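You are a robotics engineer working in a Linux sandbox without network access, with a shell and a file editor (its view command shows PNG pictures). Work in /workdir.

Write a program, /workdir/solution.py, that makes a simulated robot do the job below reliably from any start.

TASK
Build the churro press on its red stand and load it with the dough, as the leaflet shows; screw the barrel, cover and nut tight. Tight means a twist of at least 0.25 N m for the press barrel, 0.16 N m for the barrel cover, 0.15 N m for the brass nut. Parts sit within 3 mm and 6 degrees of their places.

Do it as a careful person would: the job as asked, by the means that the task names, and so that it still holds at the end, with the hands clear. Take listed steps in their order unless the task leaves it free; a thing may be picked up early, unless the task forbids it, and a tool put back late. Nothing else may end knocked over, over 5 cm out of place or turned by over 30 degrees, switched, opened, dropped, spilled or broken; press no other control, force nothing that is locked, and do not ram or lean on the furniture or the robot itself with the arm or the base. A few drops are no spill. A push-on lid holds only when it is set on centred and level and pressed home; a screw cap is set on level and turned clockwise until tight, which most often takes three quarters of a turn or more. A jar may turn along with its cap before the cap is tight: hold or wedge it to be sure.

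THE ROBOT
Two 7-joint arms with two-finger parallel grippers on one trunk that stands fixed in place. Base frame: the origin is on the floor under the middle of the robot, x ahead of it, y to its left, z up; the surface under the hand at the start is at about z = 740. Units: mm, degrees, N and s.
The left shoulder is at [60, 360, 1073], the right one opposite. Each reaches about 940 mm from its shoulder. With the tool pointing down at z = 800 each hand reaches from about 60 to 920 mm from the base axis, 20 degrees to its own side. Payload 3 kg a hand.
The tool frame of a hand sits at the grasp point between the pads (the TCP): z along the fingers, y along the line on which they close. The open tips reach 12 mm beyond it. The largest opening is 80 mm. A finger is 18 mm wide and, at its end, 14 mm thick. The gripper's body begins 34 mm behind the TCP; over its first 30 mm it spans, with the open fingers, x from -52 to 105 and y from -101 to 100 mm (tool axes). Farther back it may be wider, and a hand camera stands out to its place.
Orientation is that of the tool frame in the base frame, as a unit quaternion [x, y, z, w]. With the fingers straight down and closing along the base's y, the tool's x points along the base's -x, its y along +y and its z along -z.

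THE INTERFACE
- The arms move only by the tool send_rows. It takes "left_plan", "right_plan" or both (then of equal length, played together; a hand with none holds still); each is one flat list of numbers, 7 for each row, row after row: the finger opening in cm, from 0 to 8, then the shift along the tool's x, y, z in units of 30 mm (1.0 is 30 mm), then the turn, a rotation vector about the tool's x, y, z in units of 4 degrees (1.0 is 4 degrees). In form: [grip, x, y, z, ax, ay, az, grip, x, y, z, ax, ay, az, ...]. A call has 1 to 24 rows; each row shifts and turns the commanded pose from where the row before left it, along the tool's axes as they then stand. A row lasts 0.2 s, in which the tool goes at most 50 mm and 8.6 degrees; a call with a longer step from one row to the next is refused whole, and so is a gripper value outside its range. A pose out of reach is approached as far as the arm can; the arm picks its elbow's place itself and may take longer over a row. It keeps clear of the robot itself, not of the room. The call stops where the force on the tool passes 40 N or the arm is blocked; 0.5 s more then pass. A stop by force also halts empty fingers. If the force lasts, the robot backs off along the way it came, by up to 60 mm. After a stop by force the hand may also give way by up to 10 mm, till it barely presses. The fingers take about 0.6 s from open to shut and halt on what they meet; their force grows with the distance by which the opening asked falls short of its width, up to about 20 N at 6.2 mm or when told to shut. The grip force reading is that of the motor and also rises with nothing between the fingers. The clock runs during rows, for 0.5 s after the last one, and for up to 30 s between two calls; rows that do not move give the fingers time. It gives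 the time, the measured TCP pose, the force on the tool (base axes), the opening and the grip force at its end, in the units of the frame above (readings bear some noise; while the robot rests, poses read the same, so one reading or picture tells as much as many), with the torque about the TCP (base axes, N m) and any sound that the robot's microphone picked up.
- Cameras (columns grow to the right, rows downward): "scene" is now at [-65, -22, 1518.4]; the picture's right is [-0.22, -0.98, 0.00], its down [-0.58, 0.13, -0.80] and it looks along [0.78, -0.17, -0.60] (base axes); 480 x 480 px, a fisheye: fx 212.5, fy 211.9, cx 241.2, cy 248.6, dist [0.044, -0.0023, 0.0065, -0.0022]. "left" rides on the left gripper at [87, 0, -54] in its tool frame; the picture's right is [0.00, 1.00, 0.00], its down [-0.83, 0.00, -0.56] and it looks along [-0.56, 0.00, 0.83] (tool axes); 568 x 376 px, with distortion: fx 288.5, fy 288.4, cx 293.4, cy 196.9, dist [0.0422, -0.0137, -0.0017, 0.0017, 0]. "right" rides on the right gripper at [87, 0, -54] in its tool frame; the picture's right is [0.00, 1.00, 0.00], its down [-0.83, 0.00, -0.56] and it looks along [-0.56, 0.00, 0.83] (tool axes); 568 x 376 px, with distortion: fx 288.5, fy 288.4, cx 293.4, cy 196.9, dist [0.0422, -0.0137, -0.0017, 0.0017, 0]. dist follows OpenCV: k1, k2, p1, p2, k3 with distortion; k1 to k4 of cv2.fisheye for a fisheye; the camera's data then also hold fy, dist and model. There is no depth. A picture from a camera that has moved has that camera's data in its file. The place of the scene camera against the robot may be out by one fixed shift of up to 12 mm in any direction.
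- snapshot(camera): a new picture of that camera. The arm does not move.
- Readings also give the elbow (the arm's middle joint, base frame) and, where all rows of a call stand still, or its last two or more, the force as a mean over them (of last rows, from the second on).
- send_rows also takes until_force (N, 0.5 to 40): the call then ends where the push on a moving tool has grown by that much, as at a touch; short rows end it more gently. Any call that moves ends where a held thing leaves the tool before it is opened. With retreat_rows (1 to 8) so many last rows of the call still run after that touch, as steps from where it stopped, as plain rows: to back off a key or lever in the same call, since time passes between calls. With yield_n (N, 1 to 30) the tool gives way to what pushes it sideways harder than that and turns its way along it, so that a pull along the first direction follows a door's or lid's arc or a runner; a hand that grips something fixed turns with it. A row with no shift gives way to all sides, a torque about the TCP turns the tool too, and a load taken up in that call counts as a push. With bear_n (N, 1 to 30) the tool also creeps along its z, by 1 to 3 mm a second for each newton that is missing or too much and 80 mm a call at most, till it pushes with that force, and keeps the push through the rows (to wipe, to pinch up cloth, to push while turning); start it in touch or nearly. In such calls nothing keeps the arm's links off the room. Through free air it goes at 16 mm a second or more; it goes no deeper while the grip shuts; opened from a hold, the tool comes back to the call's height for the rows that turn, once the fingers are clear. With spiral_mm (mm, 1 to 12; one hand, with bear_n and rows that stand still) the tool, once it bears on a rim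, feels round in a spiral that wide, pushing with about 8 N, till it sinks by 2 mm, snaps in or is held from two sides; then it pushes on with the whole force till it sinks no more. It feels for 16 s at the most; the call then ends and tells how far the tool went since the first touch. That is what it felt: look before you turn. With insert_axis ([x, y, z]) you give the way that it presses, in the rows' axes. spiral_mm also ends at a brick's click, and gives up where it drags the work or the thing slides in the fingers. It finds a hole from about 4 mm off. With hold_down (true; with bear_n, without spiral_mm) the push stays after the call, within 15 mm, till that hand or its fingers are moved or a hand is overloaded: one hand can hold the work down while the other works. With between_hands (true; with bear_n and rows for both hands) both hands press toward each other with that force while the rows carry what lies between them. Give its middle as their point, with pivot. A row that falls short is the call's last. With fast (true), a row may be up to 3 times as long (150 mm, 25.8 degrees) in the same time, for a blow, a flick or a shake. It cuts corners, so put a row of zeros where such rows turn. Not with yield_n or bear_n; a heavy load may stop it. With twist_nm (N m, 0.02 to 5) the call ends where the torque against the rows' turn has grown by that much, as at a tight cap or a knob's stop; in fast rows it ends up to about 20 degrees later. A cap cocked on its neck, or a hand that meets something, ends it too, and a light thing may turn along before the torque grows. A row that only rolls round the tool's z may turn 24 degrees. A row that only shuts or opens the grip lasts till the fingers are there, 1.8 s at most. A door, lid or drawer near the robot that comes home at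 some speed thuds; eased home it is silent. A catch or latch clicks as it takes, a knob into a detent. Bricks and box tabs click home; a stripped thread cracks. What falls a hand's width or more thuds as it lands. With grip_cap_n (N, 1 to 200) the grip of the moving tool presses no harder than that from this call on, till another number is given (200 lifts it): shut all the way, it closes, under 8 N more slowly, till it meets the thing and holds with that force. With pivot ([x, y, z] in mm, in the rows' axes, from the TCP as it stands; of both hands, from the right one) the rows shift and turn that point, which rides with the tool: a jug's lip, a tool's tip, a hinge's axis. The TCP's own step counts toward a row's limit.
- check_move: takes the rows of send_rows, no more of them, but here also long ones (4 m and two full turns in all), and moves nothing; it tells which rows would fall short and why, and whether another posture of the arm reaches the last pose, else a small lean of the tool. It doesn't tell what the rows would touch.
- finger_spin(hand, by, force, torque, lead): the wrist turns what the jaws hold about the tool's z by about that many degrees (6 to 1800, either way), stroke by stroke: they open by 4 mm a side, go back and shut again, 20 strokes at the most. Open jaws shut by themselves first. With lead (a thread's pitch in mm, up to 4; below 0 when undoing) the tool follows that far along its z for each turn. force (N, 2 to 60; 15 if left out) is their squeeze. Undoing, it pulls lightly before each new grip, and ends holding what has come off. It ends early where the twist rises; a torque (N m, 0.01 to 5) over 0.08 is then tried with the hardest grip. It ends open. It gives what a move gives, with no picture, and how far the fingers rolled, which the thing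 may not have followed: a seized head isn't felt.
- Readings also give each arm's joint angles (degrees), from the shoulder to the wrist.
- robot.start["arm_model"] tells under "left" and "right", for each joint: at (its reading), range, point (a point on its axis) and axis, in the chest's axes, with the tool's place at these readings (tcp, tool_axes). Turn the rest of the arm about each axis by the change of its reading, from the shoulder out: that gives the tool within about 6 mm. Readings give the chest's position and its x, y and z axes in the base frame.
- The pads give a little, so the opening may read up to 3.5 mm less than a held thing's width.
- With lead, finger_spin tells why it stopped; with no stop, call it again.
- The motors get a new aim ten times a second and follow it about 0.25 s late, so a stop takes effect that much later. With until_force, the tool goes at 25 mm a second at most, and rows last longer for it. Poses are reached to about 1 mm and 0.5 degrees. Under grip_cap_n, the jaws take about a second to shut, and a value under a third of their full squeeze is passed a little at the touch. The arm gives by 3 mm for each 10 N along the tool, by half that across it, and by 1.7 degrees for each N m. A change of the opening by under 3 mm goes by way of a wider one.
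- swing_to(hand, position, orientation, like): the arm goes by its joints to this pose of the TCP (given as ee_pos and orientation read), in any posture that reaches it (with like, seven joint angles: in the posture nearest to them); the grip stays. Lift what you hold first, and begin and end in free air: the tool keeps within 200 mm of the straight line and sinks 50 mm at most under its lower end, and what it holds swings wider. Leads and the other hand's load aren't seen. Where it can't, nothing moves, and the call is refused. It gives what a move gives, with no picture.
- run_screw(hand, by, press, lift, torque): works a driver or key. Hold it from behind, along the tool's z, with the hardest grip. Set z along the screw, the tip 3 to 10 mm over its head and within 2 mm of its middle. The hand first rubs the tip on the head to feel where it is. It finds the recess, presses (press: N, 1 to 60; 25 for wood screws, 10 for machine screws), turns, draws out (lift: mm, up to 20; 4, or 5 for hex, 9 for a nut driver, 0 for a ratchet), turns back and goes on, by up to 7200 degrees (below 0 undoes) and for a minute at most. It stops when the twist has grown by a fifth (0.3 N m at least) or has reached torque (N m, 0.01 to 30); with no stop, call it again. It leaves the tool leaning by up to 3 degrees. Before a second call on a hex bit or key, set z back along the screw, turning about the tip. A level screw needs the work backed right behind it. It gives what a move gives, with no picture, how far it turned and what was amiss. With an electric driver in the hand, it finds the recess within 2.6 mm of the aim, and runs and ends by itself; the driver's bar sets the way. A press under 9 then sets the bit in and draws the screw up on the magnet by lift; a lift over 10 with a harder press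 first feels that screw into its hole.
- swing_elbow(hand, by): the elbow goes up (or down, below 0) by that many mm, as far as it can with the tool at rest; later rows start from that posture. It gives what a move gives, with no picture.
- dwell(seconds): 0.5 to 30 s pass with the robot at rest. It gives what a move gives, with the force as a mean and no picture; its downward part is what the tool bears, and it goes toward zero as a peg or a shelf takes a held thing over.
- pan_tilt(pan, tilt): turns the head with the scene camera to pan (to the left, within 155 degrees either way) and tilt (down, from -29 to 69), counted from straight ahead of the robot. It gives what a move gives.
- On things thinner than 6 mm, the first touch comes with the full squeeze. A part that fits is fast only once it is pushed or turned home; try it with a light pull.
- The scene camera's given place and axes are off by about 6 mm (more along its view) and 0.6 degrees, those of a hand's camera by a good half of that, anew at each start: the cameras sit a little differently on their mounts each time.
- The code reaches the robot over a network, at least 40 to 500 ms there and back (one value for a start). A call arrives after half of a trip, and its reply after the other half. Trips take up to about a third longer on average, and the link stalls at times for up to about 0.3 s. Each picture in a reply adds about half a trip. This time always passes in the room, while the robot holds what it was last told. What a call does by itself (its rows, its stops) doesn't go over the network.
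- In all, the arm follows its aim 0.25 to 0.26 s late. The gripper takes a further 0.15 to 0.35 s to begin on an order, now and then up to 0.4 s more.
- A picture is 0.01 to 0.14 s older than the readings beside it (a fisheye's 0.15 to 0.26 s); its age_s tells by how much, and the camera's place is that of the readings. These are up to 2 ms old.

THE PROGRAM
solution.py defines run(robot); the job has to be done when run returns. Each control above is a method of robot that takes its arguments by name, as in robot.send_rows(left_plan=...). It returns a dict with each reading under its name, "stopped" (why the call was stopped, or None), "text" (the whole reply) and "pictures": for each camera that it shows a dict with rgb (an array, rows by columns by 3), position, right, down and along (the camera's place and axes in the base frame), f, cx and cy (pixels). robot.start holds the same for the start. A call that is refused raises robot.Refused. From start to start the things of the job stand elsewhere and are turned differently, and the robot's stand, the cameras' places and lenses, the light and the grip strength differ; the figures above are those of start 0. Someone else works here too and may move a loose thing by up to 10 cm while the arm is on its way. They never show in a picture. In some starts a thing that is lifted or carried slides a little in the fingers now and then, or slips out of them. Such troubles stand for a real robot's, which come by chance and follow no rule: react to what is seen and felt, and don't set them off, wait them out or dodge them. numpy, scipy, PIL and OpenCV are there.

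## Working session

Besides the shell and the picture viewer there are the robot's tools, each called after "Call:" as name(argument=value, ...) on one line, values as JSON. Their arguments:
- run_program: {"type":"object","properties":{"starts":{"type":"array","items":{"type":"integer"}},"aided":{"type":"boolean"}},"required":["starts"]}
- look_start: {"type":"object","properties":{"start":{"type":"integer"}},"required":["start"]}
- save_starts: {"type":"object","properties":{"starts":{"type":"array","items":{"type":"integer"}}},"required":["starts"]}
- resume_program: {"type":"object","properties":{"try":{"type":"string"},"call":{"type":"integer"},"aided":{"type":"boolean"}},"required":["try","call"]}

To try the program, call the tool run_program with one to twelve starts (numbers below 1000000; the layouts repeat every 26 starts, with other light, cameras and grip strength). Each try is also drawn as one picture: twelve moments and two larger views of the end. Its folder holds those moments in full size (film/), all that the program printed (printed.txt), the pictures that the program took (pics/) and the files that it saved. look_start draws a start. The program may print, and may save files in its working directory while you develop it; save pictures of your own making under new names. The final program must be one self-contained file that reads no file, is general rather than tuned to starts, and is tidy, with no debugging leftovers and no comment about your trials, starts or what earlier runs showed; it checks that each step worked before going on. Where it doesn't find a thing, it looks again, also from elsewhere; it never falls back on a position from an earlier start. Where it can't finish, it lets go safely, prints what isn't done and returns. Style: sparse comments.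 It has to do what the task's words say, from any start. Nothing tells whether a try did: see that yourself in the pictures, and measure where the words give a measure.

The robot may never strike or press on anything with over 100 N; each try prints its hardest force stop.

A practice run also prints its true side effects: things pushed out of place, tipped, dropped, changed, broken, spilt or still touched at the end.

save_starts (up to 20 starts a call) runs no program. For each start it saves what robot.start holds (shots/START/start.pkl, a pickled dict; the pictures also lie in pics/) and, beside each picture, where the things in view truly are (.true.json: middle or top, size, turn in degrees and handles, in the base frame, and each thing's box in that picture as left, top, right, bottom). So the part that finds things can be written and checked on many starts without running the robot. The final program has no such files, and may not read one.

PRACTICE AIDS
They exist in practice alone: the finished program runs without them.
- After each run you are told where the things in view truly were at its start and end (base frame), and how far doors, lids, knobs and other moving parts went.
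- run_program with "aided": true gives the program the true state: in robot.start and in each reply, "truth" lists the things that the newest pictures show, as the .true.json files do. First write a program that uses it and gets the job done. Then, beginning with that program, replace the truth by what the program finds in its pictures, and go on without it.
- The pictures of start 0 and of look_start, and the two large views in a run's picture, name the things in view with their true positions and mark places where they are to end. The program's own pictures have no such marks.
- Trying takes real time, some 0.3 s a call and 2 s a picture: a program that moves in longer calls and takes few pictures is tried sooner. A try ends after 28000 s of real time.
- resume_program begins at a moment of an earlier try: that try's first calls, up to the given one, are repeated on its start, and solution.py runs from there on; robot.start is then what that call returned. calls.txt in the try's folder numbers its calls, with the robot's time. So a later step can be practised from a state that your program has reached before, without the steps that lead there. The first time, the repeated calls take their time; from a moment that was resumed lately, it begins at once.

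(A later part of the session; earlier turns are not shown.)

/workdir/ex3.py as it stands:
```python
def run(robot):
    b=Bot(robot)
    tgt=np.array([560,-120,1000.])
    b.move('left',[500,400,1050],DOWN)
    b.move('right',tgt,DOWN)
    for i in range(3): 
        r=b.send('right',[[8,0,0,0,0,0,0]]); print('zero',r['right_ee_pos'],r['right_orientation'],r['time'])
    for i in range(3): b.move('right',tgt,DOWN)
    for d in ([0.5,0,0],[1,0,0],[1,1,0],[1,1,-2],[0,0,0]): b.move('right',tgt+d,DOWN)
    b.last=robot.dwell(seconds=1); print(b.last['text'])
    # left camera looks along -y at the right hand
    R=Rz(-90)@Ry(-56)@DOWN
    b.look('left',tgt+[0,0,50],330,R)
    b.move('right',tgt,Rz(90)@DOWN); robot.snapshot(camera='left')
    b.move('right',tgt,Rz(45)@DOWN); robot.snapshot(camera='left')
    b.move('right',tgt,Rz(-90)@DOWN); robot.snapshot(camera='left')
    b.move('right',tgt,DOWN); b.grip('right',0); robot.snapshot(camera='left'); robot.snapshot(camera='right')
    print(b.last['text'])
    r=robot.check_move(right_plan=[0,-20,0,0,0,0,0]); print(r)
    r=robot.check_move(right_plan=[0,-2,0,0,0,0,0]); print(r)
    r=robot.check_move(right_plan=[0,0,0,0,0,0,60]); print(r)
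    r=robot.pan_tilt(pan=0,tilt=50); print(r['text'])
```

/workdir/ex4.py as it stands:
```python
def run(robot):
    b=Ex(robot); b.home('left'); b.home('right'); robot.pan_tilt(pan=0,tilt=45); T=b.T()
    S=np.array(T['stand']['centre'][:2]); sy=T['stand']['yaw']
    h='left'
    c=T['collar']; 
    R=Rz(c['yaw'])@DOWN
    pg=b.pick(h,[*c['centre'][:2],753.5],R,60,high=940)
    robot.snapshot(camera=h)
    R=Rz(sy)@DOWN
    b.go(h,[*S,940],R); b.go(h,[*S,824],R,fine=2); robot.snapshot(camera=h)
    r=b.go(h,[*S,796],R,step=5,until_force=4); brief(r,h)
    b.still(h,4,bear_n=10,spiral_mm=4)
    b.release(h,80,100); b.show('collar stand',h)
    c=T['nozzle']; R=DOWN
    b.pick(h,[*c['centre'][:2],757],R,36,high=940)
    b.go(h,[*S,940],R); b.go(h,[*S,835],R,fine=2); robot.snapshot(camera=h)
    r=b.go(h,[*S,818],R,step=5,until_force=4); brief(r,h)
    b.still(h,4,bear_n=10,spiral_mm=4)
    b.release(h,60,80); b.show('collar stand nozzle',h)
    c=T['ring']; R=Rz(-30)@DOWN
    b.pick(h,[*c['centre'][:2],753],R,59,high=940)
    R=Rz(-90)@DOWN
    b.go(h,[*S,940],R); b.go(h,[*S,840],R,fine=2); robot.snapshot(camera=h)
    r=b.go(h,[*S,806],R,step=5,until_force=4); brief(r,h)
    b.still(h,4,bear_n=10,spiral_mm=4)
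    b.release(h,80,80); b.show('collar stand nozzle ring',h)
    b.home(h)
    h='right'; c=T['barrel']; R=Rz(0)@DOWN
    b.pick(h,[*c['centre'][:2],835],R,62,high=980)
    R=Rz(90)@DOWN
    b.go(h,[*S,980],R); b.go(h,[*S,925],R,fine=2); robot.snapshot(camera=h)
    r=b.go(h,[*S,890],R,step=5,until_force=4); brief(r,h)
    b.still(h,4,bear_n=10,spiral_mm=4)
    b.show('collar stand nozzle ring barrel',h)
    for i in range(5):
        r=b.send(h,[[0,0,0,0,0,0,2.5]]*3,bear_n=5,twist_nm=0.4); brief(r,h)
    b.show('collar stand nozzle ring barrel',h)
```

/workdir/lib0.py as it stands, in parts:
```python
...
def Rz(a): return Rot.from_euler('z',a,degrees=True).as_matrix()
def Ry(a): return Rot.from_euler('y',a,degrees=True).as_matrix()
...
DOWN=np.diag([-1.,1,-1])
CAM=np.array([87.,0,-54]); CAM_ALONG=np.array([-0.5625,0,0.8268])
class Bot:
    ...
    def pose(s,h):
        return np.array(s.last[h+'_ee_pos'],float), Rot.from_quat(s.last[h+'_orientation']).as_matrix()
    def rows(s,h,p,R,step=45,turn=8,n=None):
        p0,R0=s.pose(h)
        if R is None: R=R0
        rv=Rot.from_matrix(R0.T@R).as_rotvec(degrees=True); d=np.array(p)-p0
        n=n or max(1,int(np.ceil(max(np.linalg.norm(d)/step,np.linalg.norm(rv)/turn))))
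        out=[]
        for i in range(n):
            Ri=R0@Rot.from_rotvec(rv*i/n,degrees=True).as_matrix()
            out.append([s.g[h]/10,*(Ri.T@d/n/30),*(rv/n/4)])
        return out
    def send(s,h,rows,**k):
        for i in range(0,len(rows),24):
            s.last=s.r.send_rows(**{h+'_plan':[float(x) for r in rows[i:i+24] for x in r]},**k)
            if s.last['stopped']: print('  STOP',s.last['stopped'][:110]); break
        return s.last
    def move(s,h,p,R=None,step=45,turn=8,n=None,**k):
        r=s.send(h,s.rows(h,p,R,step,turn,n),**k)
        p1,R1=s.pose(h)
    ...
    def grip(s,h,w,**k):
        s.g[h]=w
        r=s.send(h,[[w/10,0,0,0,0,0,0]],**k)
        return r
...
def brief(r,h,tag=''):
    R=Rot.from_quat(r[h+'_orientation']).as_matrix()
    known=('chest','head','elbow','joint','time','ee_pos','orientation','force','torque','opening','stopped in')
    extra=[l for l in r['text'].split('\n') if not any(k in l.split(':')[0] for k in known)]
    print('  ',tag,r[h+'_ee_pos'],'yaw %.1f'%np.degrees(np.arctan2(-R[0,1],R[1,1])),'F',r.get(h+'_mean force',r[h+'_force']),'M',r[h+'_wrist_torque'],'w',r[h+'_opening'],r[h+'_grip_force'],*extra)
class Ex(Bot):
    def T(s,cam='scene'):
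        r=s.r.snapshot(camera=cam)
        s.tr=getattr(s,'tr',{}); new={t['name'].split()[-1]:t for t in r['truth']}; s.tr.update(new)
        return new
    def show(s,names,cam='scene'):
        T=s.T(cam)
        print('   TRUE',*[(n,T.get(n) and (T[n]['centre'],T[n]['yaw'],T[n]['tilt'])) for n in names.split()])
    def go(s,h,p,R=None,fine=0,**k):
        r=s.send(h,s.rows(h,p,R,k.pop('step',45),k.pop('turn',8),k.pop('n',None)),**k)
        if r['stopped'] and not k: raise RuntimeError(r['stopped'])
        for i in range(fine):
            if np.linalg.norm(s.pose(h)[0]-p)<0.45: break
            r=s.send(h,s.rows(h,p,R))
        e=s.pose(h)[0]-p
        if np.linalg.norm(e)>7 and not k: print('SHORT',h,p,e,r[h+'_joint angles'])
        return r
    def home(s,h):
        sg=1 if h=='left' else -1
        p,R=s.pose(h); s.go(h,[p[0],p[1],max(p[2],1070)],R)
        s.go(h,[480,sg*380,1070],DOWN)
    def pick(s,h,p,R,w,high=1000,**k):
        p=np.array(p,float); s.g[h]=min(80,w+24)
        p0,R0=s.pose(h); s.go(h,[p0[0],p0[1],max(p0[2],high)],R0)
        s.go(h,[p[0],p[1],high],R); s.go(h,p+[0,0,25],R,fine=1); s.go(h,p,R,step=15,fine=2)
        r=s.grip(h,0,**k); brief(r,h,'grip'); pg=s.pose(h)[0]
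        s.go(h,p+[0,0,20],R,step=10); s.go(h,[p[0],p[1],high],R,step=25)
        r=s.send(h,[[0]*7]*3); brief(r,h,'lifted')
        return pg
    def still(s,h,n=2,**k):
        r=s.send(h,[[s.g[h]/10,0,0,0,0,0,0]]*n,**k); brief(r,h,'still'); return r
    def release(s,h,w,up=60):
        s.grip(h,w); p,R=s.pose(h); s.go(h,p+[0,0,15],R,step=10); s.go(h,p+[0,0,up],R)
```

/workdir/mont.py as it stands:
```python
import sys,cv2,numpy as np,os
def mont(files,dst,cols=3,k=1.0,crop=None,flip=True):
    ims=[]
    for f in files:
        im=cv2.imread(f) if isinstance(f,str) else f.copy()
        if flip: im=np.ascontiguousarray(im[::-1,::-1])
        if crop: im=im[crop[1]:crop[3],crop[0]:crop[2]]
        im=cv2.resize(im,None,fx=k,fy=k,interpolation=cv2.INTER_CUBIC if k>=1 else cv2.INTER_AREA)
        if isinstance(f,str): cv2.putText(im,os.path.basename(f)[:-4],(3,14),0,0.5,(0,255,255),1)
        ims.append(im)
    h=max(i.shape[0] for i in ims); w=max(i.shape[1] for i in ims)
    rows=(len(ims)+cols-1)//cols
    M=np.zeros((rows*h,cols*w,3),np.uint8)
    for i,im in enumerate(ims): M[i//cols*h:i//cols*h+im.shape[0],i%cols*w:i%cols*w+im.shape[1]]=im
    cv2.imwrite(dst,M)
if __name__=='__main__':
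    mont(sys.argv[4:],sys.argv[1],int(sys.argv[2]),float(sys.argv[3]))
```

```bash
cd /workdir; d=$(ls -d runs/* | tail -1); cat $d/printed.txt | cut -c1-200 | sed 's/stops so far.*//' | head -30; head -3 $d/calls.txt; sed -n 55,75p $d/calls.txt | tr '\n' ';'; echo;  sed -n 55,75p runs/008_start14/calls.txt| tr '\n' ';'; ls $d/pics | head -30
```

```text
    [622.0, 20.5, 906.4] yaw 87.6 F [-1.0, -1.3, 3.9] M [-0.1, 0.05, -0.06] w 57.1 27.7 
    [621.3, 20.7, 906.2] yaw 57.4 F [-2.0, -1.4, 2.9] M [0.06, 0.19, 0.0] w 57.1 28.1 
    [621.8, 20.8, 906.1] yaw 27.7 F [-1.1, 0.0, 2.9] M [-0.01, 0.05, 0.02] w 57.1 28.1 
    [622.0, 20.8, 906.0] yaw -2.3 F [-0.9, -0.8, 3.8] M [-0.11, 0.07, -0.01] w 57.1 28.4 
    [622.0, 20.8, 905.8] yaw -32.5 F [-0.7, 0.0, 3.3] M [-0.33, 0.02, 0.08] w 56.7 28.4 
    [621.6, 21.2, 905.2] yaw -62.7 F [-3.7, -0.9, 5.6] M [-0.33, 0.36, -0.01] w 56.7 27.9 
   TRUE ('collar', ([620.0, 21.0, 799.0], -90.0, 1)) ('stand', ([619.0, 20.0, 772.0], -90.0, 0)) ('nozzle', ([620.0, 21.0, 815.0], 90.0, 1)) ('ring', ([363.0, 115.0, 743.0], -48.0, 0)) ('barrel', ([62
    [621.6, 21.1, 903.1] yaw 87.7 F [-0.5, -3.5, 3.6] M [-0.06, 0.05, -0.03] w 57.1 27.8 
    [621.8, 21.1, 903.0] yaw 57.8 F [-1.8, -0.4, 4.5] M [-0.05, 0.11, -0.04] w 57.1 28.0 
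    [621.0, 20.9, 902.6] yaw 27.5 F [-0.3, -1.5, 3.3] M [0.01, 0.07, 0.0] w 57.1 27.7 
    [621.4, 20.9, 902.5] yaw -2.4 F [-0.1, -0.6, 2.6] M [-0.07, 0.04, -0.04] w 57.1 27.6 
    [621.1, 21.0, 902.3] yaw -32.3 F [-1.8, -1.0, 4.6] M [-0.04, 0.11, -0.01] w 57.1 27.5 
    [620.8, 20.9, 902.1] yaw -62.4 F [-2.6, 0.7, 3.7] M [-0.25, 0.21, -0.01] w 56.7 27.5 
   TRUE ('collar', ([620.0, 21.0, 799.0], -90.0, 0)) ('stand', ([619.0, 20.0, 772.0], -90.0, 0)) ('nozzle', ([620.0, 21.0, 815.0], 90.0, 0)) ('ring', ([363.0, 115.0, 743.0], -48.0, 0)) ('barrel', ([62
    [621.2, 20.0, 900.7] yaw 87.6 F [-2.1, -2.1, 4.0] M [0.09, 0.19, 0.02] w 56.8 27.8 
    [620.9, 20.1, 900.5] yaw 57.6 F [-1.8, -2.0, 4.6] M [-0.03, 0.13, 0.0] w 56.8 27.7 
    [621.6, 20.4, 900.4] yaw 27.7 F [-1.3, -1.4, 3.6] M [-0.02, 0.12, -0.02] w 56.8 27.8 
    [621.6, 21.0, 900.3] yaw -2.4 F [-1.8, -0.4, 4.0] M [-0.14, 0.03, -0.04] w 57.0 27.5 
    [621.1, 21.3, 900.1] yaw -32.4 F [-0.7, 0.9, 3.2] M [-0.32, 0.05, 0.05] w 57.0 27.7 
    [621.0, 21.0, 900.2] yaw -62.3 F [-2.9, 1.0, 3.7] M [-0.24, 0.26, -0.01] w 57.0 27.6 
   TRUE ('collar', ([620.0, 21.0, 799.0], -90.0, 1)) ('stand', ([619.0, 20.0, 772.0], -90.0, 0)) ('nozzle', ([620.0, 21.0, 815.0], 90.0, 1)) ('ring', ([363.0, 115.0, 743.0], -48.0, 0)) ('barrel', ([62
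    [622.0, 20.2, 898.3] yaw 87.6 F [-0.7, -1.4, 3.9] M [0.0, 0.01, 0.0] w 57.0 27.5 
    [621.1, 20.2, 898.2] yaw 57.2 F [-1.8, -1.0, 3.2] M [-0.01, 0.03, 0.04] w 57.0 27.7 
    [621.7, 20.7, 898.0] yaw 27.7 F [-2.5, -1.7, 5.4] M [-0.01, 0.14, -0.03] w 57.0 28.1 
    [621.8, 21.1, 897.9] yaw -2.3 F [-1.6, 0.3, 3.1] M [-0.1, 0.06, -0.04] w 56.9 28.0 
    [621.8, 21.3, 897.4] yaw -32.3 F [-2.0, 0.2, 5.1] M [-0.35, 0.15, -0.02] w 56.9 27.4 
    [621.1, 21.5, 897.4] yaw -62.5 F [-2.5, 0.1, 3.1] M [-0.33, 0.34, 0.02] w 56.9 27.8 
   TRUE ('collar', ([620.0, 21.0, 799.0], -90.0, 1)) ('stand', ([619.0, 20.0, 772.0], -90.0, 0)) ('nozzle', ([620.0, 21.0, 815.0], 90.0, 1)) ('ring', ([363.0, 115.0, 743.0], -48.0, 0)) ('barrel', ([62
    [621.5, 20.3, 896.9] yaw 87.6 F [-2.1, -1.6, 6.2] M [-0.12, 0.07, -0.08] w 57.0 28.0 
    [621.3, 20.4, 896.7] yaw 57.4 F [-4.5, -0.7, 2.4] M [-0.02, 0.23, 0.01] w 57.0 28.0 
1 1.2 s send_rows
2 2.8 s send_rows
3 3.8 s send_rows
55 105.8 s send_rows;56 107.1 s send_rows;57 108.0 s send_rows;58 108.9 s send_rows;59 110.8 s send_rows;60 112.2 s send_rows;61 114.4 s send_rows;62 115.8 s send_rows;63 118.1 s send_rows;64 119.3 s send_rows;65 120.3 s send_rows;66 121.3 s send_rows;67 121.5 s snapshot;68 122.8 s send_rows;69 140.0 s send_rows;70 142.3 s send_rows;71 143.4 s send_rows;72 144.6 s send_rows;73 144.8 s snapshot;74 146.8 s send_rows;75 149.8 s send_rows;
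55 82.0 s send_rows;56 83.1 s send_rows;57 84.0 s send_rows;58 85.0 s send_rows;59 86.8 s send_rows;60 88.2 s send_rows;61 90.4 s send_rows;62 91.8 s send_rows;63 94.1 s send_rows;64 95.6 s send_rows;65 96.5 s send_rows;66 97.4 s send_rows;67 97.6 s snapshot;68 100.2 s send_rows;69 105.9 s send_rows;70 107.7 s send_rows;71 108.9 s send_rows;72 110.1 s send_rows;73 110.3 s snapshot;74 112.1 s send_rows;75 115.3 s send_rows;133_right.json
133_right.png
145_right.json
145_right.png
156_right.json
156_right.png
167_right.json
167_right.png
178_right.json
178_right.png
183_right.json
183_right.png
```

View /workdir/runs/009_start14/film.png

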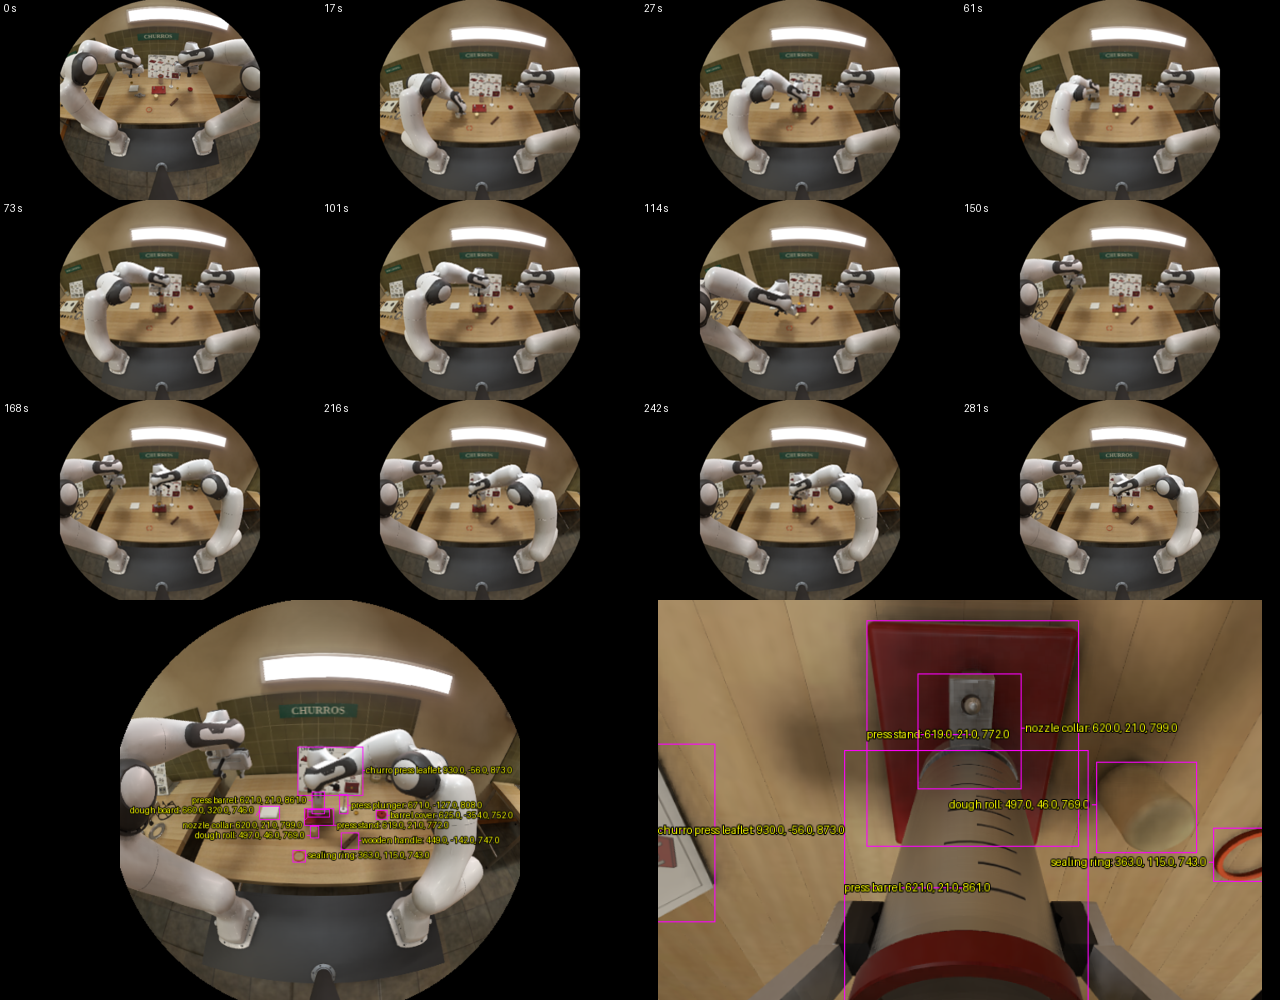

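```bash
cd /workdir; python3 - <<'E'
s=open('ex4.py').read()
s=s[:s.index("    for i in range(5):")]
s=s.replace("; robot.snapshot(camera=h)","").replace("    robot.snapshot(camera=h)\n","").replace("; b.show('collar stand',h)","").replace("; b.show('collar stand nozzle',h)","").replace("; b.show('collar stand nozzle ring',h)","")
s+='''
    for i in range(3):
        b.last=r=robot.finger_spin(hand=h,by=1300,force=20,torque=0.35,lead=2); print(r['stopped'],r['time']); brief(r,h,'spin')
        b.show('collar stand ring barrel',h)
        if r['stopped']: break
    b.grip(h,0)
    for i in range(8):
        r=b.send(h,[[0,0,0,0,0,0,0.15]]+[[0]*7]*2); brief(r,h,'tweak')
        if abs(r[h+'_wrist_torque'][2])>0.35: break
    b.release(h,80,80); b.show('collar stand ring barrel',h)
    c=T['roll']; R=Rz(0)@DOWN
    b.pick(h,[*c['centre'][:2],802],R,43,high=1020)
    b.go(h,[*S,1020],R); b.go(h,[*S,990],R,fine=2); robot.snapshot(camera=h)
    r=b.go(h,[*S,934],R,step=5,until_force=4); brief(r,h)
    b.release(h,70,80); b.show('barrel roll',h)
    c=T['plunger']; R=Rz(c['yaw']-180)@DOWN
    b.pick(h,[*c['centre'][:2],856],R,10,high=1060)
    R=Rz(sy+90)@DOWN
    b.go(h,[*S,1060],R); b.go(h,[*S,1042],R,fine=2); robot.snapshot(camera=h)
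    r=b.go(h,[*S,990],R,step=5,until_force=4); brief(r,h)
    b.still(h,4,bear_n=4)
    b.release(h,50,80); b.show('barrel roll plunger',h)
    b.go(h,[500,-300,1100],DOWN)
    b.go(h,[550,-300,1000],Rz(90)@DOWN)
    c=T['cover']; R=Rz(160)@Ry(45)@DOWN
    b.go(h,[*c['centre'][:2],950],R); print(b.last[h+'_joint angles'])
    b.pick(h,[*c['centre'][:2],758],R,60,high=950); print(b.last[h+'_joint angles'])
    robot.snapshot(camera=h)
    R=Rz(200)@Ry(45)@DOWN
    b.go(h,[*c['centre'][:2],1070],R)
    b.go(h,[*S,1070],R);b.go(h,[*S,1040],R,fine=2); robot.snapshot(camera=h); print(b.last[h+'_joint angles'])
    for z in (1010,980,950,928):
        r=b.go(h,[*S,z],R,step=5,until_force=4); brief(r,h)
        if r['stopped']: break
    b.show('barrel roll plunger cover',h)
    dn=(b.pose(h)[1].T@[0,0,-1])
    b.still(h,4,bear_n=6,spiral_mm=2,insert_axis=list(dn))
    b.show('barrel roll plunger cover',h)
    for k in range(14):
        r=b.send(h,[[0,0,0,0,*(dn*2)]]*12,bear_n=4,twist_nm=0.25,insert_axis=list(dn)); brief(r,h,'stroke'); print(r[h+'_joint angles'],r['time'])
        if r['stopped']: break
        z=b.pose(h)[0][2]
        b.grip(h,76); b.send(h,[[7.6,0,0,0,*(-dn*2)]]*12); b.go(h,[*S,z+1],R); b.grip(h,0)
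        if k%4==0: b.show('barrel plunger cover',h)
    b.show('stand barrel plunger cover',h)
    b.still(h,3)
'''
open('ex6.py','w').write(s)
E
cat lib0.py ex6.py > solution.py
```

```text
(no output)
```

Call:
run_program(starts=[14], aided=true)

```text
start 14: the program crashed; ended at 81 s after 51 calls; force stops 1, the hardest at 40 N; side effects: none; picture: runs/010_start14/film.png
truly, at the start (base frame, mm): press stand middle [620.0, 20.0, 772.0], turned -90.0 degrees; nozzle collar middle [544.0, 229.0, 753.0], turned -93.0 degrees; star nozzle middle [764.0, 372.0, 747.0], turned 91.0 degrees; sealing ring middle [363.0, 115.0, 743.0], turned -48.0 degrees; dough roll middle [497.0, 46.0, 769.0], turned 77.0 degrees; press plunger middle [671.0, -127.0, 808.0], turned 138.0 degrees; wooden handle middle [449.0, -142.0, 747.0], turned 136.0 degrees; press barrel middle [746.0, -8.0, 797.0], turned -96.0 degrees; barrel cover middle [625.0, -354.0, 752.0], turned 61.0 degrees; brass nut middle [643.0, -202.0, 750.0], turned -23.0 degrees; dough board middle [660.0, 320.0, 746.0], turned -90.0 degrees
truly, at the end (base frame, mm): press stand middle [620.0, 20.0, 772.0], turned -90.0 degrees; nozzle collar middle [620.0, 20.0, 799.0], turned -90.0 degrees; star nozzle middle [621.0, 20.0, 815.0], turned 96.0 degrees; dough roll middle [497.0, 46.0, 769.0], turned 77.0 degrees; press plunger middle [671.0, -127.0, 808.0], turned 138.0 degrees; wooden handle middle [449.0, -142.0, 747.0], turned 136.0 degrees; press barrel middle [746.0, -8.0, 797.0], turned -96.0 degrees; barrel cover middle [625.0, -354.0, 752.0], turned 61.0 degrees; brass nut middle [643.0, -202.0, 750.0], turned -23.0 degrees; dough board middle [660.0, 320.0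, 746.0], turned -90.0 degrees
   grip [544.2, 229.1, 753.6] yaw -93.1 F [-0.06, 0.07, 0.25] M [0.05, 0.0, 0.0] w 59.3 27.7
   lifted [544.5, 229.8, 940.8] yaw -93.1 F [0.02, -0.16, -1.58] M [0.0, -0.03, -0.01] w 59.3 27.7
  STOP stopped in row 3 (left hand): the force on the tool changed by as much as was asked; the commanded pose now li
    [620.4, 21.1, 818.5] yaw -89.8 F [0.9, 0.0, -0.7] M [0.02, -0.03, -0.14] w 59.2 27.4
  STOP stopped in row 4 (left hand): it sank and bears again, or is held from two sides; the commanded pose is now th
   still [619.7, 20.2, 801.1] yaw -91.6 F [-0.46, 0.71, 5.06] M [0.0, 0.02, 0.02] w 59.2 28.5 the left tool went since the first touch: [-0.8, -0.7, -17.0]
   grip [763.3, 372.4, 757.3] yaw 0.1 F [-0.2, -0.06, 0.07] M [0.0, -0.06, 0.02] w 35.8 27.8
   lifted [764.2, 372.1, 938.6] yaw 0.1 F [0.01, 0.09, -0.95] M [-0.02, 0.01, 0.0] w 35.8 28.1
  STOP stopped in row 4 (left hand): the force on the tool changed by as much as was asked; the commanded pose now li
    [620.4, 19.9, 826.1] yaw 0.3 F [-0.8, 0.8, 0.7] M [0.03, -0.03, -0.02] w 35.4 27.5
  STOP stopped in row 4 (left hand): it sank and bears again, or is held from two sides; the commanded pose is now th
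   still [615.5, 20.5, 826.2] yaw 0.3 F [-0.79, 1.42, 6.63] M [-0.01, 0.03, 0.0] w 35.4 27.6 the left tool went since the first touch: [-4.6, 0.7, 0.1]
  STOP stopped in row 2 (left hand): the force on the tool passed its limit at 40 N (the readings are from after the 
Traceback (most recent call last):
  File "solution.py", line 101, in run
    b.pick(h,[*c['centre'][:2],753],R,59,high=940)
    ~~~~~~^^^^^^^^^^^^^^^^^^^^^^^^^^^^^^^^^^^^^^^^
  File "solution.py", line 73, in pick
    s.go(h,[p[0],p[1],high],R); s.go(h,p+[0,0,25],R,fine=1); s.go(h,p,R,step=15,fine=2)
                                                             ~~~~^^^^^^^^^^^^^^^^^^^^^^
  File "solution.py", line 59, in go
    if r['stopped'] and not k: raise RuntimeError(r['stopped'])
                               ^^^^^^^^^^^^^^^^^^^^^^^^^^^^^^^^
RuntimeError: stopped in row 2 (left hand): the force on the tool passed its limit at 40 N (the readings are from after the stop); the commanded pose is now the measured one
```

```bash
cd /workdir; d=$(ls -d runs/* | tail -1); tail -n +22 $d/printed.txt | cut -c1-300 | head -42; tail -1 $d/calls.txt; python3 mont.py v/m1.png 4 0.75 $(ls $d/pics/*.png | tail -n +6)
```

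```text
  File "solution.py", line 73, in pick
    s.go(h,[p[0],p[1],high],R); s.go(h,p+[0,0,25],R,fine=1); s.go(h,p,R,step=15,fine=2)
                                                             ~~~~^^^^^^^^^^^^^^^^^^^^^^
  File "solution.py", line 59, in go
    if r['stopped'] and not k: raise RuntimeError(r['stopped'])
                               ^^^^^^^^^^^^^^^^^^^^^^^^^^^^^^^^
RuntimeError: stopped in row 2 (left hand): the force on the tool passed its limit at 40 N (the readings are from after the stop); the commanded pose is now the measured one
51 81.2 s send_rowsTraceback (most recent call last):
  File "/workdir/mont.py", line 17, in <module>
    mont(sys.argv[4:],sys.argv[1],int(sys.argv[2]),float(sys.argv[3]))
    ~~~~^^^^^^^^^^^^^^^^^^^^^^^^^^^^^^^^^^^^^^^^^^^^^^^^^^^^^^^^^^^^^^
  File "/workdir/mont.py", line 11, in mont
    h=max(i.shape[0] for i in ims); w=max(i.shape[1] for i in ims)
ValueError: max() iterable argument is empty
```

View /workdir/v/m1.png

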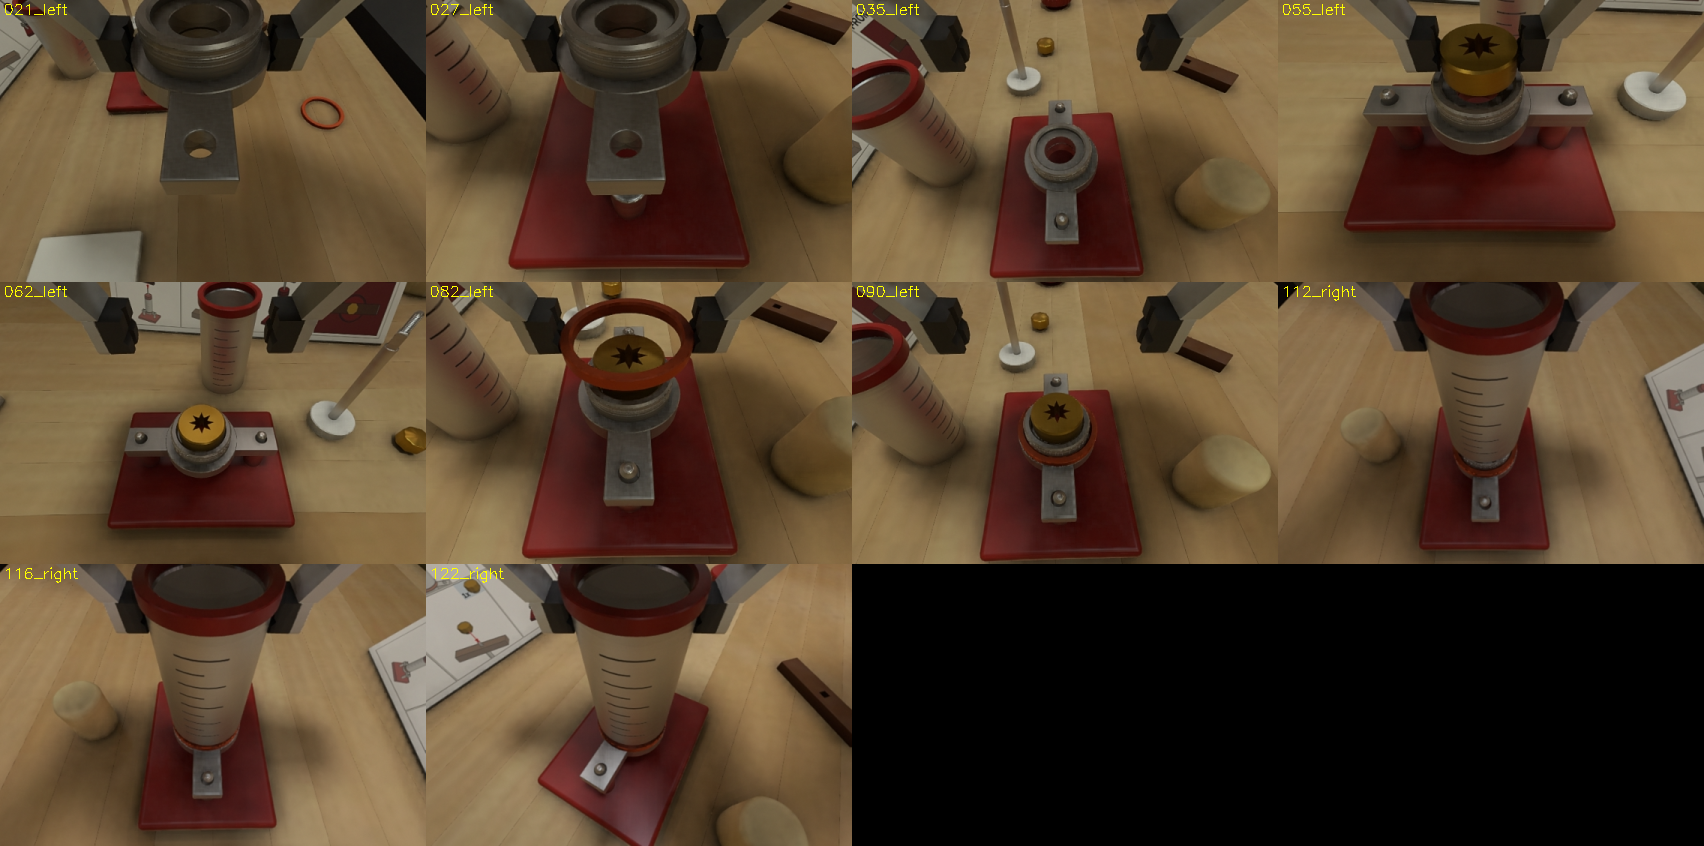

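```bash
cd /workdir; python3 - <<'E'
s=open('lib0.py').read()
s=s.replace("""    def rows(s,h,p,R,step=45,turn=8,n=None):
        p0,R0=s.pose(h)
""","""    def aim(s,h):
        s.cmd=getattr(s,'cmd',{})
        return s.cmd.get(h) or s.pose(h)
    def rows(s,h,p,R,step=45,turn=8,n=None):
        p0,R0=s.aim(h)
""")
s=s.replace("""        for i in range(0,len(rows),24):
            s.last=""","""        for i in range(0,len(rows),24):
            p,R=s.aim(h)
            for w in rows[i:i+24]:
                p=p+R@np.array(w[1:4])*30; R=R@Rot.from_rotvec(np.array(w[4:])*4,degrees=True).as_matrix()
            s.cmd[h]=(p,R)
            s.last=""")
s=s.replace("""            if s.last['stopped']: print('  STOP',s.last['stopped'][:110]); break""","""            if s.last['stopped'] or 'bear_n' in k or np.linalg.norm(s.pose(h)[0]-p)>12: s.cmd[h]=None
            if s.last['stopped']: print('  STOP',s.last['stopped'][10:]); break""")
s=s.replace("""            if np.linalg.norm(s.pose(h)[0]-p)<0.45: break
            r=s.send(h,s.rows(h,p,R))""","""            if i==0: r=s.send(h,[[s.g[h]/10]+[0]*6])
            e=p-s.pose(h)[0]
            if np.linalg.norm(e)<0.6: break
            r=s.send(h,s.rows(h,s.aim(h)[0]+e*0.8,R))""")
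s=s.replace("s.go(h,p,R,step=15,fine=2)","s.go(h,p,R,step=8,fine=2)")
open('lib0.py','w').write(s)
s=open('ex6.py').read()
s=s.replace("753],R,59","753.5],R,59")
s=s.replace("""818],R,step=5,until_force=4); brief(r,h)
    b.still(h,4,bear_n=10,spiral_mm=4)""","""818],R,step=5,until_force=4); brief(r,h)
    if b.pose(h)[0][2]>827: b.still(h,4,bear_n=10,spiral_mm=4)""")
s=s.replace("""806],R,step=5,until_force=4); brief(r,h)
    b.still(h,4,bear_n=10,spiral_mm=4)""","""806],R,step=5,until_force=4); brief(r,h)
    if b.pose(h)[0][2]>814: b.still(h,4,bear_n=10,spiral_mm=4)""")
s=s.replace("print(r['stopped'],r['time']); brief(r,h,'spin')","print(r['stopped'],r['time']); brief(r,h,'spin'); b.cmd[h]=None")
open('ex6.py','w').write(s)
E
cat lib0.py ex6.py > solution.py
```

```text
(no output)
```

Call:
run_program(starts=[14], aided=true)

```text
start 14: the program crashed; ended at 24 s after 16 calls; force stops 0; side effects: none; picture: runs/011_start14/film.png
truly, at the start (base frame, mm): press stand middle [620.0, 20.0, 772.0], turned -90.0 degrees; nozzle collar middle [544.0, 229.0, 753.0], turned -93.0 degrees; star nozzle middle [764.0, 372.0, 747.0], turned 91.0 degrees; sealing ring middle [363.0, 115.0, 743.0], turned -48.0 degrees; dough roll middle [497.0, 46.0, 769.0], turned 77.0 degrees; press plunger middle [671.0, -127.0, 808.0], turned 138.0 degrees; wooden handle middle [449.0, -142.0, 747.0], turned 136.0 degrees; press barrel middle [746.0, -8.0, 797.0], turned -96.0 degrees; barrel cover middle [625.0, -354.0, 752.0], turned 61.0 degrees; brass nut middle [643.0, -202.0, 750.0], turned -23.0 degrees; dough board middle [660.0, 320.0, 746.0], turned -90.0 degrees
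truly, at the end (base frame, mm): press stand middle [620.0, 20.0, 772.0], turned -90.0 degrees; nozzle collar middle [556.0, 229.0, 753.0], turned -94.0 degrees; star nozzle middle [764.0, 372.0, 747.0], turned 91.0 degrees; sealing ring middle [363.0, 115.0, 743.0], turned -48.0 degrees; dough roll middle [497.0, 46.0, 769.0], turned 77.0 degrees; press plunger middle [671.0, -127.0, 808.0], turned 138.0 degrees; wooden handle middle [449.0, -142.0, 747.0], turned 136.0 degrees; press barrel middle [746.0, -8.0, 797.0], turned -96.0 degrees; barrel cover middle [625.0, -354.0, 752.0], turned 61.0 degrees; brass nut middle [643.0, -202.0, 750.0], turned -23.0 degrees; dough board middle [660.0, 320.0, 746.0], turned -90.0 degrees
   grip [543.9, 228.9, 753.6] yaw -93.0 F [-0.07, -0.05, 0.19] M [0.06, 0.0, -0.01] w 59.4 27.6
  STOP  row 7 (left hand): the held thing left the tool; the commanded pose is now the measured one
Traceback (most recent call last):
  File "solution.py", line 98, in run
    pg=b.pick(h,[*c['centre'][:2],753.5],R,60,high=940)
  File "solution.py", line 85, in pick
    s.go(h,p+[0,0,20],R,step=10); s.go(h,[p[0],p[1],high],R,step=25)
                                  ~~~~^^^^^^^^^^^^^^^^^^^^^^^^^^^^^^
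  File "solution.py", line 67, in go
    if r['stopped'] and not k: raise RuntimeError(r['stopped'])
                               ^^^^^^^^^^^^^^^^^^^^^^^^^^^^^^^^
RuntimeError: stopped in row 7 (left hand): the held thing left the tool; the commanded pose is now the measured one
```

```bash
cd /workdir; d=$(ls -d runs/* | tail -1); cat $d/printed.txt | cut -c1-330 | sed 's/the force on the tool changed by as much as was asked/touch/' | head -60; tail -1 $d/calls.txt; rm v/m1.png; python3 mont.py v/m1.png 4 0.75 $(ls $d/pics/*.png | tail -n +6)
```

```text
   grip [543.9, 228.9, 753.6] yaw -93.0 F [-0.07, -0.05, 0.19] M [0.06, 0.0, -0.01] w 59.4 27.6
  STOP  row 7 (left hand): the held thing left the tool; the commanded pose is now the measured one
Traceback (most recent call last):
  File "solution.py", line 98, in run
    pg=b.pick(h,[*c['centre'][:2],753.5],R,60,high=940)
  File "solution.py", line 85, in pick
    s.go(h,p+[0,0,20],R,step=10); s.go(h,[p[0],p[1],high],R,step=25)
                                  ~~~~^^^^^^^^^^^^^^^^^^^^^^^^^^^^^^
  File "solution.py", line 67, in go
    if r['stopped'] and not k: raise RuntimeError(r['stopped'])
                               ^^^^^^^^^^^^^^^^^^^^^^^^^^^^^^^^
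RuntimeError: stopped in row 7 (left hand): the held thing left the tool; the commanded pose is now the measured one
16 23.5 s send_rowsTraceback (most recent call last):
  File "/workdir/mont.py", line 17, in <module>
    mont(sys.argv[4:],sys.argv[1],int(sys.argv[2]),float(sys.argv[3]))
    ~~~~^^^^^^^^^^^^^^^^^^^^^^^^^^^^^^^^^^^^^^^^^^^^^^^^^^^^^^^^^^^^^^
  File "/workdir/mont.py", line 11, in mont
    h=max(i.shape[0] for i in ims); w=max(i.shape[1] for i in ims)
ValueError: max() iterable argument is empty
```

```bash
cd /workdir; cat > ex7.py <<'E'
def run(robot):
    b=Ex(robot); b.home('left'); b.home('right'); robot.pan_tilt(pan=0,tilt=45); T=b.T()
    h='left'
    if abs(T['stand']['centre'][0]-620)<1:
        tgt=np.array([560,-60,1000.])
        b.go('right',tgt,Rz(50)@DOWN)
        R=Rz(-90)@Ry(-56)@DOWN
        cam=tgt-R@CAM_ALONG*170; b.go('left',cam-R@CAM,R); robot.snapshot(camera='left')
        b.home('left'); b.home('right')
    for i in range(8):
        c=b.T(h if i else 'scene').get('collar') or b.tr['collar']; R=Rz((c['yaw']+90)%180-90)@DOWN
        z=(753.5,765)[i%2]; p=np.array([*c['centre'][:2],z]); b.g[h]=80
        b.go(h,p+[0,0,150],R); b.go(h,p+[0,0,15],R,fine=1); b.go(h,p,R,step=8,fine=1); b.grip(h,0); w=[b.last[h+'_opening']]
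        try:
            for dz in (20,60,100,140,180,100,8):
                b.go(h,p+[0,0,dz],R,step=25); w.append(b.last[h+'_opening'])
            b.go(h,p-[0,0,3],R,step=4,until_force=3); w.append(('z',round(b.pose(h)[0][2]-z,1)))
        except RuntimeError as e: w.append('LOST')
        print(i,z,c['centre'],c['tilt'],w)
        b.release(h,80,150)
E
sed -i "s/print('  STOP',s.last\['stopped'\]\[10:\]); break/print('  STOP',s.last['stopped'][10:].replace('the force on the tool changed by as much as was asked','touch').replace('the commanded pose','cmd')); break/" lib0.py
cat lib0.py ex7.py > solution.py
```

```text
(no output)
```

Call:
run_program(starts=[14,24,10], aided=true)

```text
start 14: the program ran to its end; ended at 209 s after 166 calls; force stops 0; side effects: none; picture: runs/012_start14/film.png
truly, at the start (base frame, mm): press stand middle [620.0, 20.0, 772.0], turned -90.0 degrees; nozzle collar middle [544.0, 229.0, 753.0], turned -93.0 degrees; star nozzle middle [764.0, 372.0, 747.0], turned 91.0 degrees; sealing ring middle [363.0, 115.0, 743.0], turned -48.0 degrees; dough roll middle [497.0, 46.0, 769.0], turned 77.0 degrees; press plunger middle [671.0, -127.0, 808.0], turned 138.0 degrees; wooden handle middle [449.0, -142.0, 747.0], turned 136.0 degrees; press barrel middle [746.0, -8.0, 797.0], turned -96.0 degrees; barrel cover middle [625.0, -354.0, 752.0], turned 61.0 degrees; brass nut middle [643.0, -202.0, 750.0], turned -23.0 degrees; dough board middle [660.0, 320.0, 746.0], turned -90.0 degrees
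truly, at the end (base frame, mm): press stand middle [620.0, 20.0, 772.0], turned -90.0 degrees; nozzle collar middle [539.0, 283.0, 753.0], turned -94.0 degrees; star nozzle middle [764.0, 372.0, 747.0], turned 91.0 degrees; sealing ring middle [363.0, 115.0, 743.0], turned -48.0 degrees; dough roll middle [497.0, 46.0, 769.0], turned 77.0 degrees; press plunger middle [671.0, -127.0, 808.0], turned 138.0 degrees; wooden handle middle [449.0, -142.0, 747.0], turned 136.0 degrees; press barrel middle [746.0, -8.0, 797.0], turned -96.0 degrees; barrel cover middle [625.0, -354.0, 752.0], turned 61.0 degrees; brass nut middle [643.0, -202.0, 750.0], turned -23.0 degrees; dough board middle [660.0, 320.0, 746.0], turned -90.0 degrees
  STOP  row 3 (left hand): touch; cmd now lies on the row's line, as far along as the tool got
0 753.5 [544.0, 229.0, 753.0] 0 [59.5, 59.5, 59.5, 59.5, 59.5, 59.5, 59.5, 59.5, ('z', np.float64(0.5))]
  STOP  row 3 (left hand): touch; cmd now lies on the row's line, as far along as the tool got
1 765 [545.0, 230.0, 753.0] 0 [47.1, 47.1, 47.1, 47.1, 47.1, 47.1, 47.1, 47.1, ('z', np.float64(0.2))]
  STOP  row 3 (left hand): touch; cmd now lies on the row's line, as far along as the tool got
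2 753.5 [545.0, 230.0, 753.0] 0 [22.1, 22.1, 22.1, 22.1, 22.1, 22.1, 22.1, 22.1, ('z', np.float64(0.2))]
  STOP  row 3 (left hand): touch; cmd now lies on the row's line, as far along as the tool got
3 765 [548.0, 283.0, 753.0] 0 [47.4, 47.4, 47.4, 47.4, 47.4, 47.4, 47.4, 47.4, ('z', np.float64(-0.3))]
  STOP  row 3 (left hand): touch; cmd now lies on the row's line, as far along as the tool got
4 753.5 [547.0, 284.0, 753.0] 0 [59.0, 59.0, 59.0, 59.0, 59.0, 59.0, 59.0, 59.0, ('z', np.float64(-0.6))]
  STOP  row 3 (left hand): touch; cmd now lies on the row's line, as far along as the tool got
5 765 [547.0, 285.0, 753.0] 0 [47.3, 47.3, 47.3, 47.3, 47.3, 47.3, 47.3, 47.3, ('z', np.float64(0.1))]
  STOP  row 2 (left hand): the held thing left the tool; cmd is now the measured one
6 753.5 [546.0, 284.0, 753.0] 0 [59.4, 59.4, 'LOST']
  STOP  row 3 (left hand): touch; cmd now lies on the row's line, as far along as the tool got
7 765 [538.0, 282.0, 753.0] 0 [47.6, 47.6, 47.6, 47.6, 47.6, 47.6, 47.6, 47.6, ('z', np.float64(-0.5))]

start 24: the program ran to its end; ended at 180 s after 166 calls; force stops 0; side effects: none; picture: runs/012_start24/film.png
truly, at the start (base frame, mm): press stand middle [558.0, -16.0, 772.0], turned -86.0 degrees; nozzle collar middle [604.0, 267.0, 753.0], turned 66.0 degrees; star nozzle middle [510.0, 144.0, 747.0], turned 56.0 degrees; sealing ring middle [428.0, 322.0, 743.0], turned 64.0 degrees; dough roll middle [772.0, 268.0, 781.0], turned -139.0 degrees; press plunger middle [685.0, 41.0, 808.0], turned 148.0 degrees; wooden handle middle [671.0, -302.0, 747.0], turned 122.0 degrees; press barrel middle [695.0, 473.0, 797.0], turned -167.0 degrees; barrel cover middle [775.0, -22.0, 752.0], turned -33.0 degrees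; brass nut middle [764.0, -419.0, 750.0], turned -78.0 degrees; dough board middle [765.0, 313.0, 746.0], turned -88.0 degrees; churro press leaflet middle [957.0, -11.0, 873.0], turned -93.0 degrees
truly, at the end (base frame, mm): press stand middle [558.0, -16.0, 772.0], turned -86.0 degrees; nozzle collar middle [602.0, 270.0, 753.0], turned 66.0 degrees; star nozzle middle [510.0, 144.0, 747.0], turned 56.0 degrees; sealing ring middle [428.0, 322.0, 743.0], turned 64.0 degrees; dough roll middle [772.0, 268.0, 781.0], turned -139.0 degrees; press plunger middle [685.0, 41.0, 808.0], turned 148.0 degrees; wooden handle middle [671.0, -302.0, 747.0], turned 122.0 degrees; press barrel middle [695.0, 473.0, 797.0], turned -167.0 degrees; barrel cover middle [775.0, -22.0, 752.0], turned -33.0 degrees; brass nut middle [764.0, -419.0, 750.0], turned -78.0 degrees; dough board middle [765.0, 313.0, 746.0], turned -88.0 degrees
  STOP  row 3 (left hand): touch; cmd now lies on the row's line, as far along as the tool got
0 753.5 [604.0, 267.0, 753.0] 0 [59.2, 59.2, 59.2, 59.2, 59.2, 59.2, 59.2, 59.2, ('z', np.float64(0.2))]
  STOP  row 3 (left hand): touch; cmd now lies on the row's line, as far along as the tool got
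1 765 [604.0, 267.0, 753.0] 0 [47.6, 47.6, 47.6, 47.6, 47.6, 47.6, 47.6, 47.6, ('z', np.float64(-0.3))]
  STOP  row 3 (left hand): touch; cmd now lies on the row's line, as far along as the tool got
2 753.5 [603.0, 267.0, 753.0] 0 [59.3, 59.3, 59.3, 59.3, 59.3, 59.3, 59.3, 59.3, ('z', np.float64(-0.2))]
  STOP  row 3 (left hand): touch; cmd now lies on the row's line, as far along as the tool got
3 765 [604.0, 268.0, 753.0] 0 [47.5, 47.5, 47.5, 47.5, 47.5, 47.5, 47.5, 47.5, ('z', np.float64(-0.5))]
  STOP  row 3 (left hand): touch; cmd now lies on the row's line, as far along as the tool got
4 753.5 [603.0, 267.0, 753.0] 0 [59.6, 59.6, 59.6, 59.6, 59.6, 59.6, 59.6, 59.6, ('z', np.float64(0.8))]
  STOP  row 3 (left hand): touch; cmd now lies on the row's line, as far along as the tool got
5 765 [603.0, 268.0, 753.0] 0 [47.6, 47.6, 47.6, 47.6, 47.6, 47.6, 47.6, 47.6, ('z', np.float64(-0.7))]
  STOP  row 3 (left hand): touch; cmd now lies on the row's line, as far along as the tool got
6 753.5 [602.0, 269.0, 753.0] 0 [59.4, 59.4, 59.4, 59.4, 59.4, 59.4, 59.4, 59.4, ('z', np.float64(-0.5))]
  STOP  row 3 (left hand): touch; cmd now lies on the row's line, as far along as the tool got
7 765 [602.0, 270.0, 753.0] 0 [47.0, 47.0, 47.0, 47.0, 47.0, 47.0, 47.0, 47.0, ('z', np.float64(-0.5))]

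start 10: the program crashed; ended at 12 s after 9 calls; force stops 1, the hardest at 40 N; side effects: press barrel is still touched; picture: runs/012_start10/film.png
truly, at the start (base frame, mm): press stand middle [746.0, -28.0, 772.0], turned 38.0 degrees; nozzle collar middle [555.0, 168.0, 753.0], turned -90.0 degrees; star nozzle middle [478.0, 80.0, 747.0], turned 52.0 degrees; sealing ring middle [664.0, 389.0, 743.0], turned 3.0 degrees; dough roll middle [473.0, 253.0, 769.0], turned -94.0 degrees; press plunger middle [489.0, -76.0, 808.0], turned 69.0 degrees; wooden handle middle [611.0, -343.0, 747.0], turned -77.0 degrees; press barrel middle [646.0, 130.0, 797.0], turned 100.0 degrees; barrel cover middle [598.0, 44.0, 752.0], turned 92.0 degrees; brass nut middle [704.0, -171.0, 750.0], turned 102.0 degrees; dough board middle [660.0, 270.0, 746.0], turned -90.0 degrees
truly, at the end (base frame, mm): press stand middle [746.0, -28.0, 772.0], turned 38.0 degrees; nozzle collar middle [555.0, 168.0, 753.0], turned -90.0 degrees; star nozzle middle [478.0, 80.0, 747.0], turned 52.0 degrees; sealing ring middle [664.0, 389.0, 743.0], turned 3.0 degrees; dough roll middle [473.0, 253.0, 769.0], turned -94.0 degrees; press plunger middle [489.0, -76.0, 808.0], turned 69.0 degrees; wooden handle middle [611.0, -343.0, 747.0], turned -77.0 degrees; press barrel middle [646.0, 130.0, 797.0], turned 100.0 degrees; barrel cover middle [598.0, 44.0, 752.0], turned 92.0 degrees; brass nut middle [704.0, -171.0, 750.0], turned 102.0 degrees; dough board middle [660.0, 270.0, 746.0], turned -90.0 degrees; churro press leaflet middle [964.0, -30.0, 873.0], turned -90.0 degrees
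  STOP  row 3 (left hand): the force on the tool passed its limit at 40 N (the readings are from after the stop); cmd is now the measured one
Traceback (most recent call last):
  File "solution.py", line 104, in run
    b.go(h,p+[0,0,150],R); b.go(h,p+[0,0,15],R,fine=1); b.go(h,p,R,step=8,fine=1); b.grip(h,0); w=[b.last[h+'_opening']]
                           ~~~~^^^^^^^^^^^^^^^^^^^^^^^
  File "solution.py", line 67, in go
    if r['stopped'] and not k: raise RuntimeError(r['stopped'])
                               ^^^^^^^^^^^^^^^^^^^^^^^^^^^^^^^^
RuntimeError: stopped in row 3 (left hand): the force on the tool passed its limit at 40 N (the readings are from after the stop); the commanded pose is now the measured one
```

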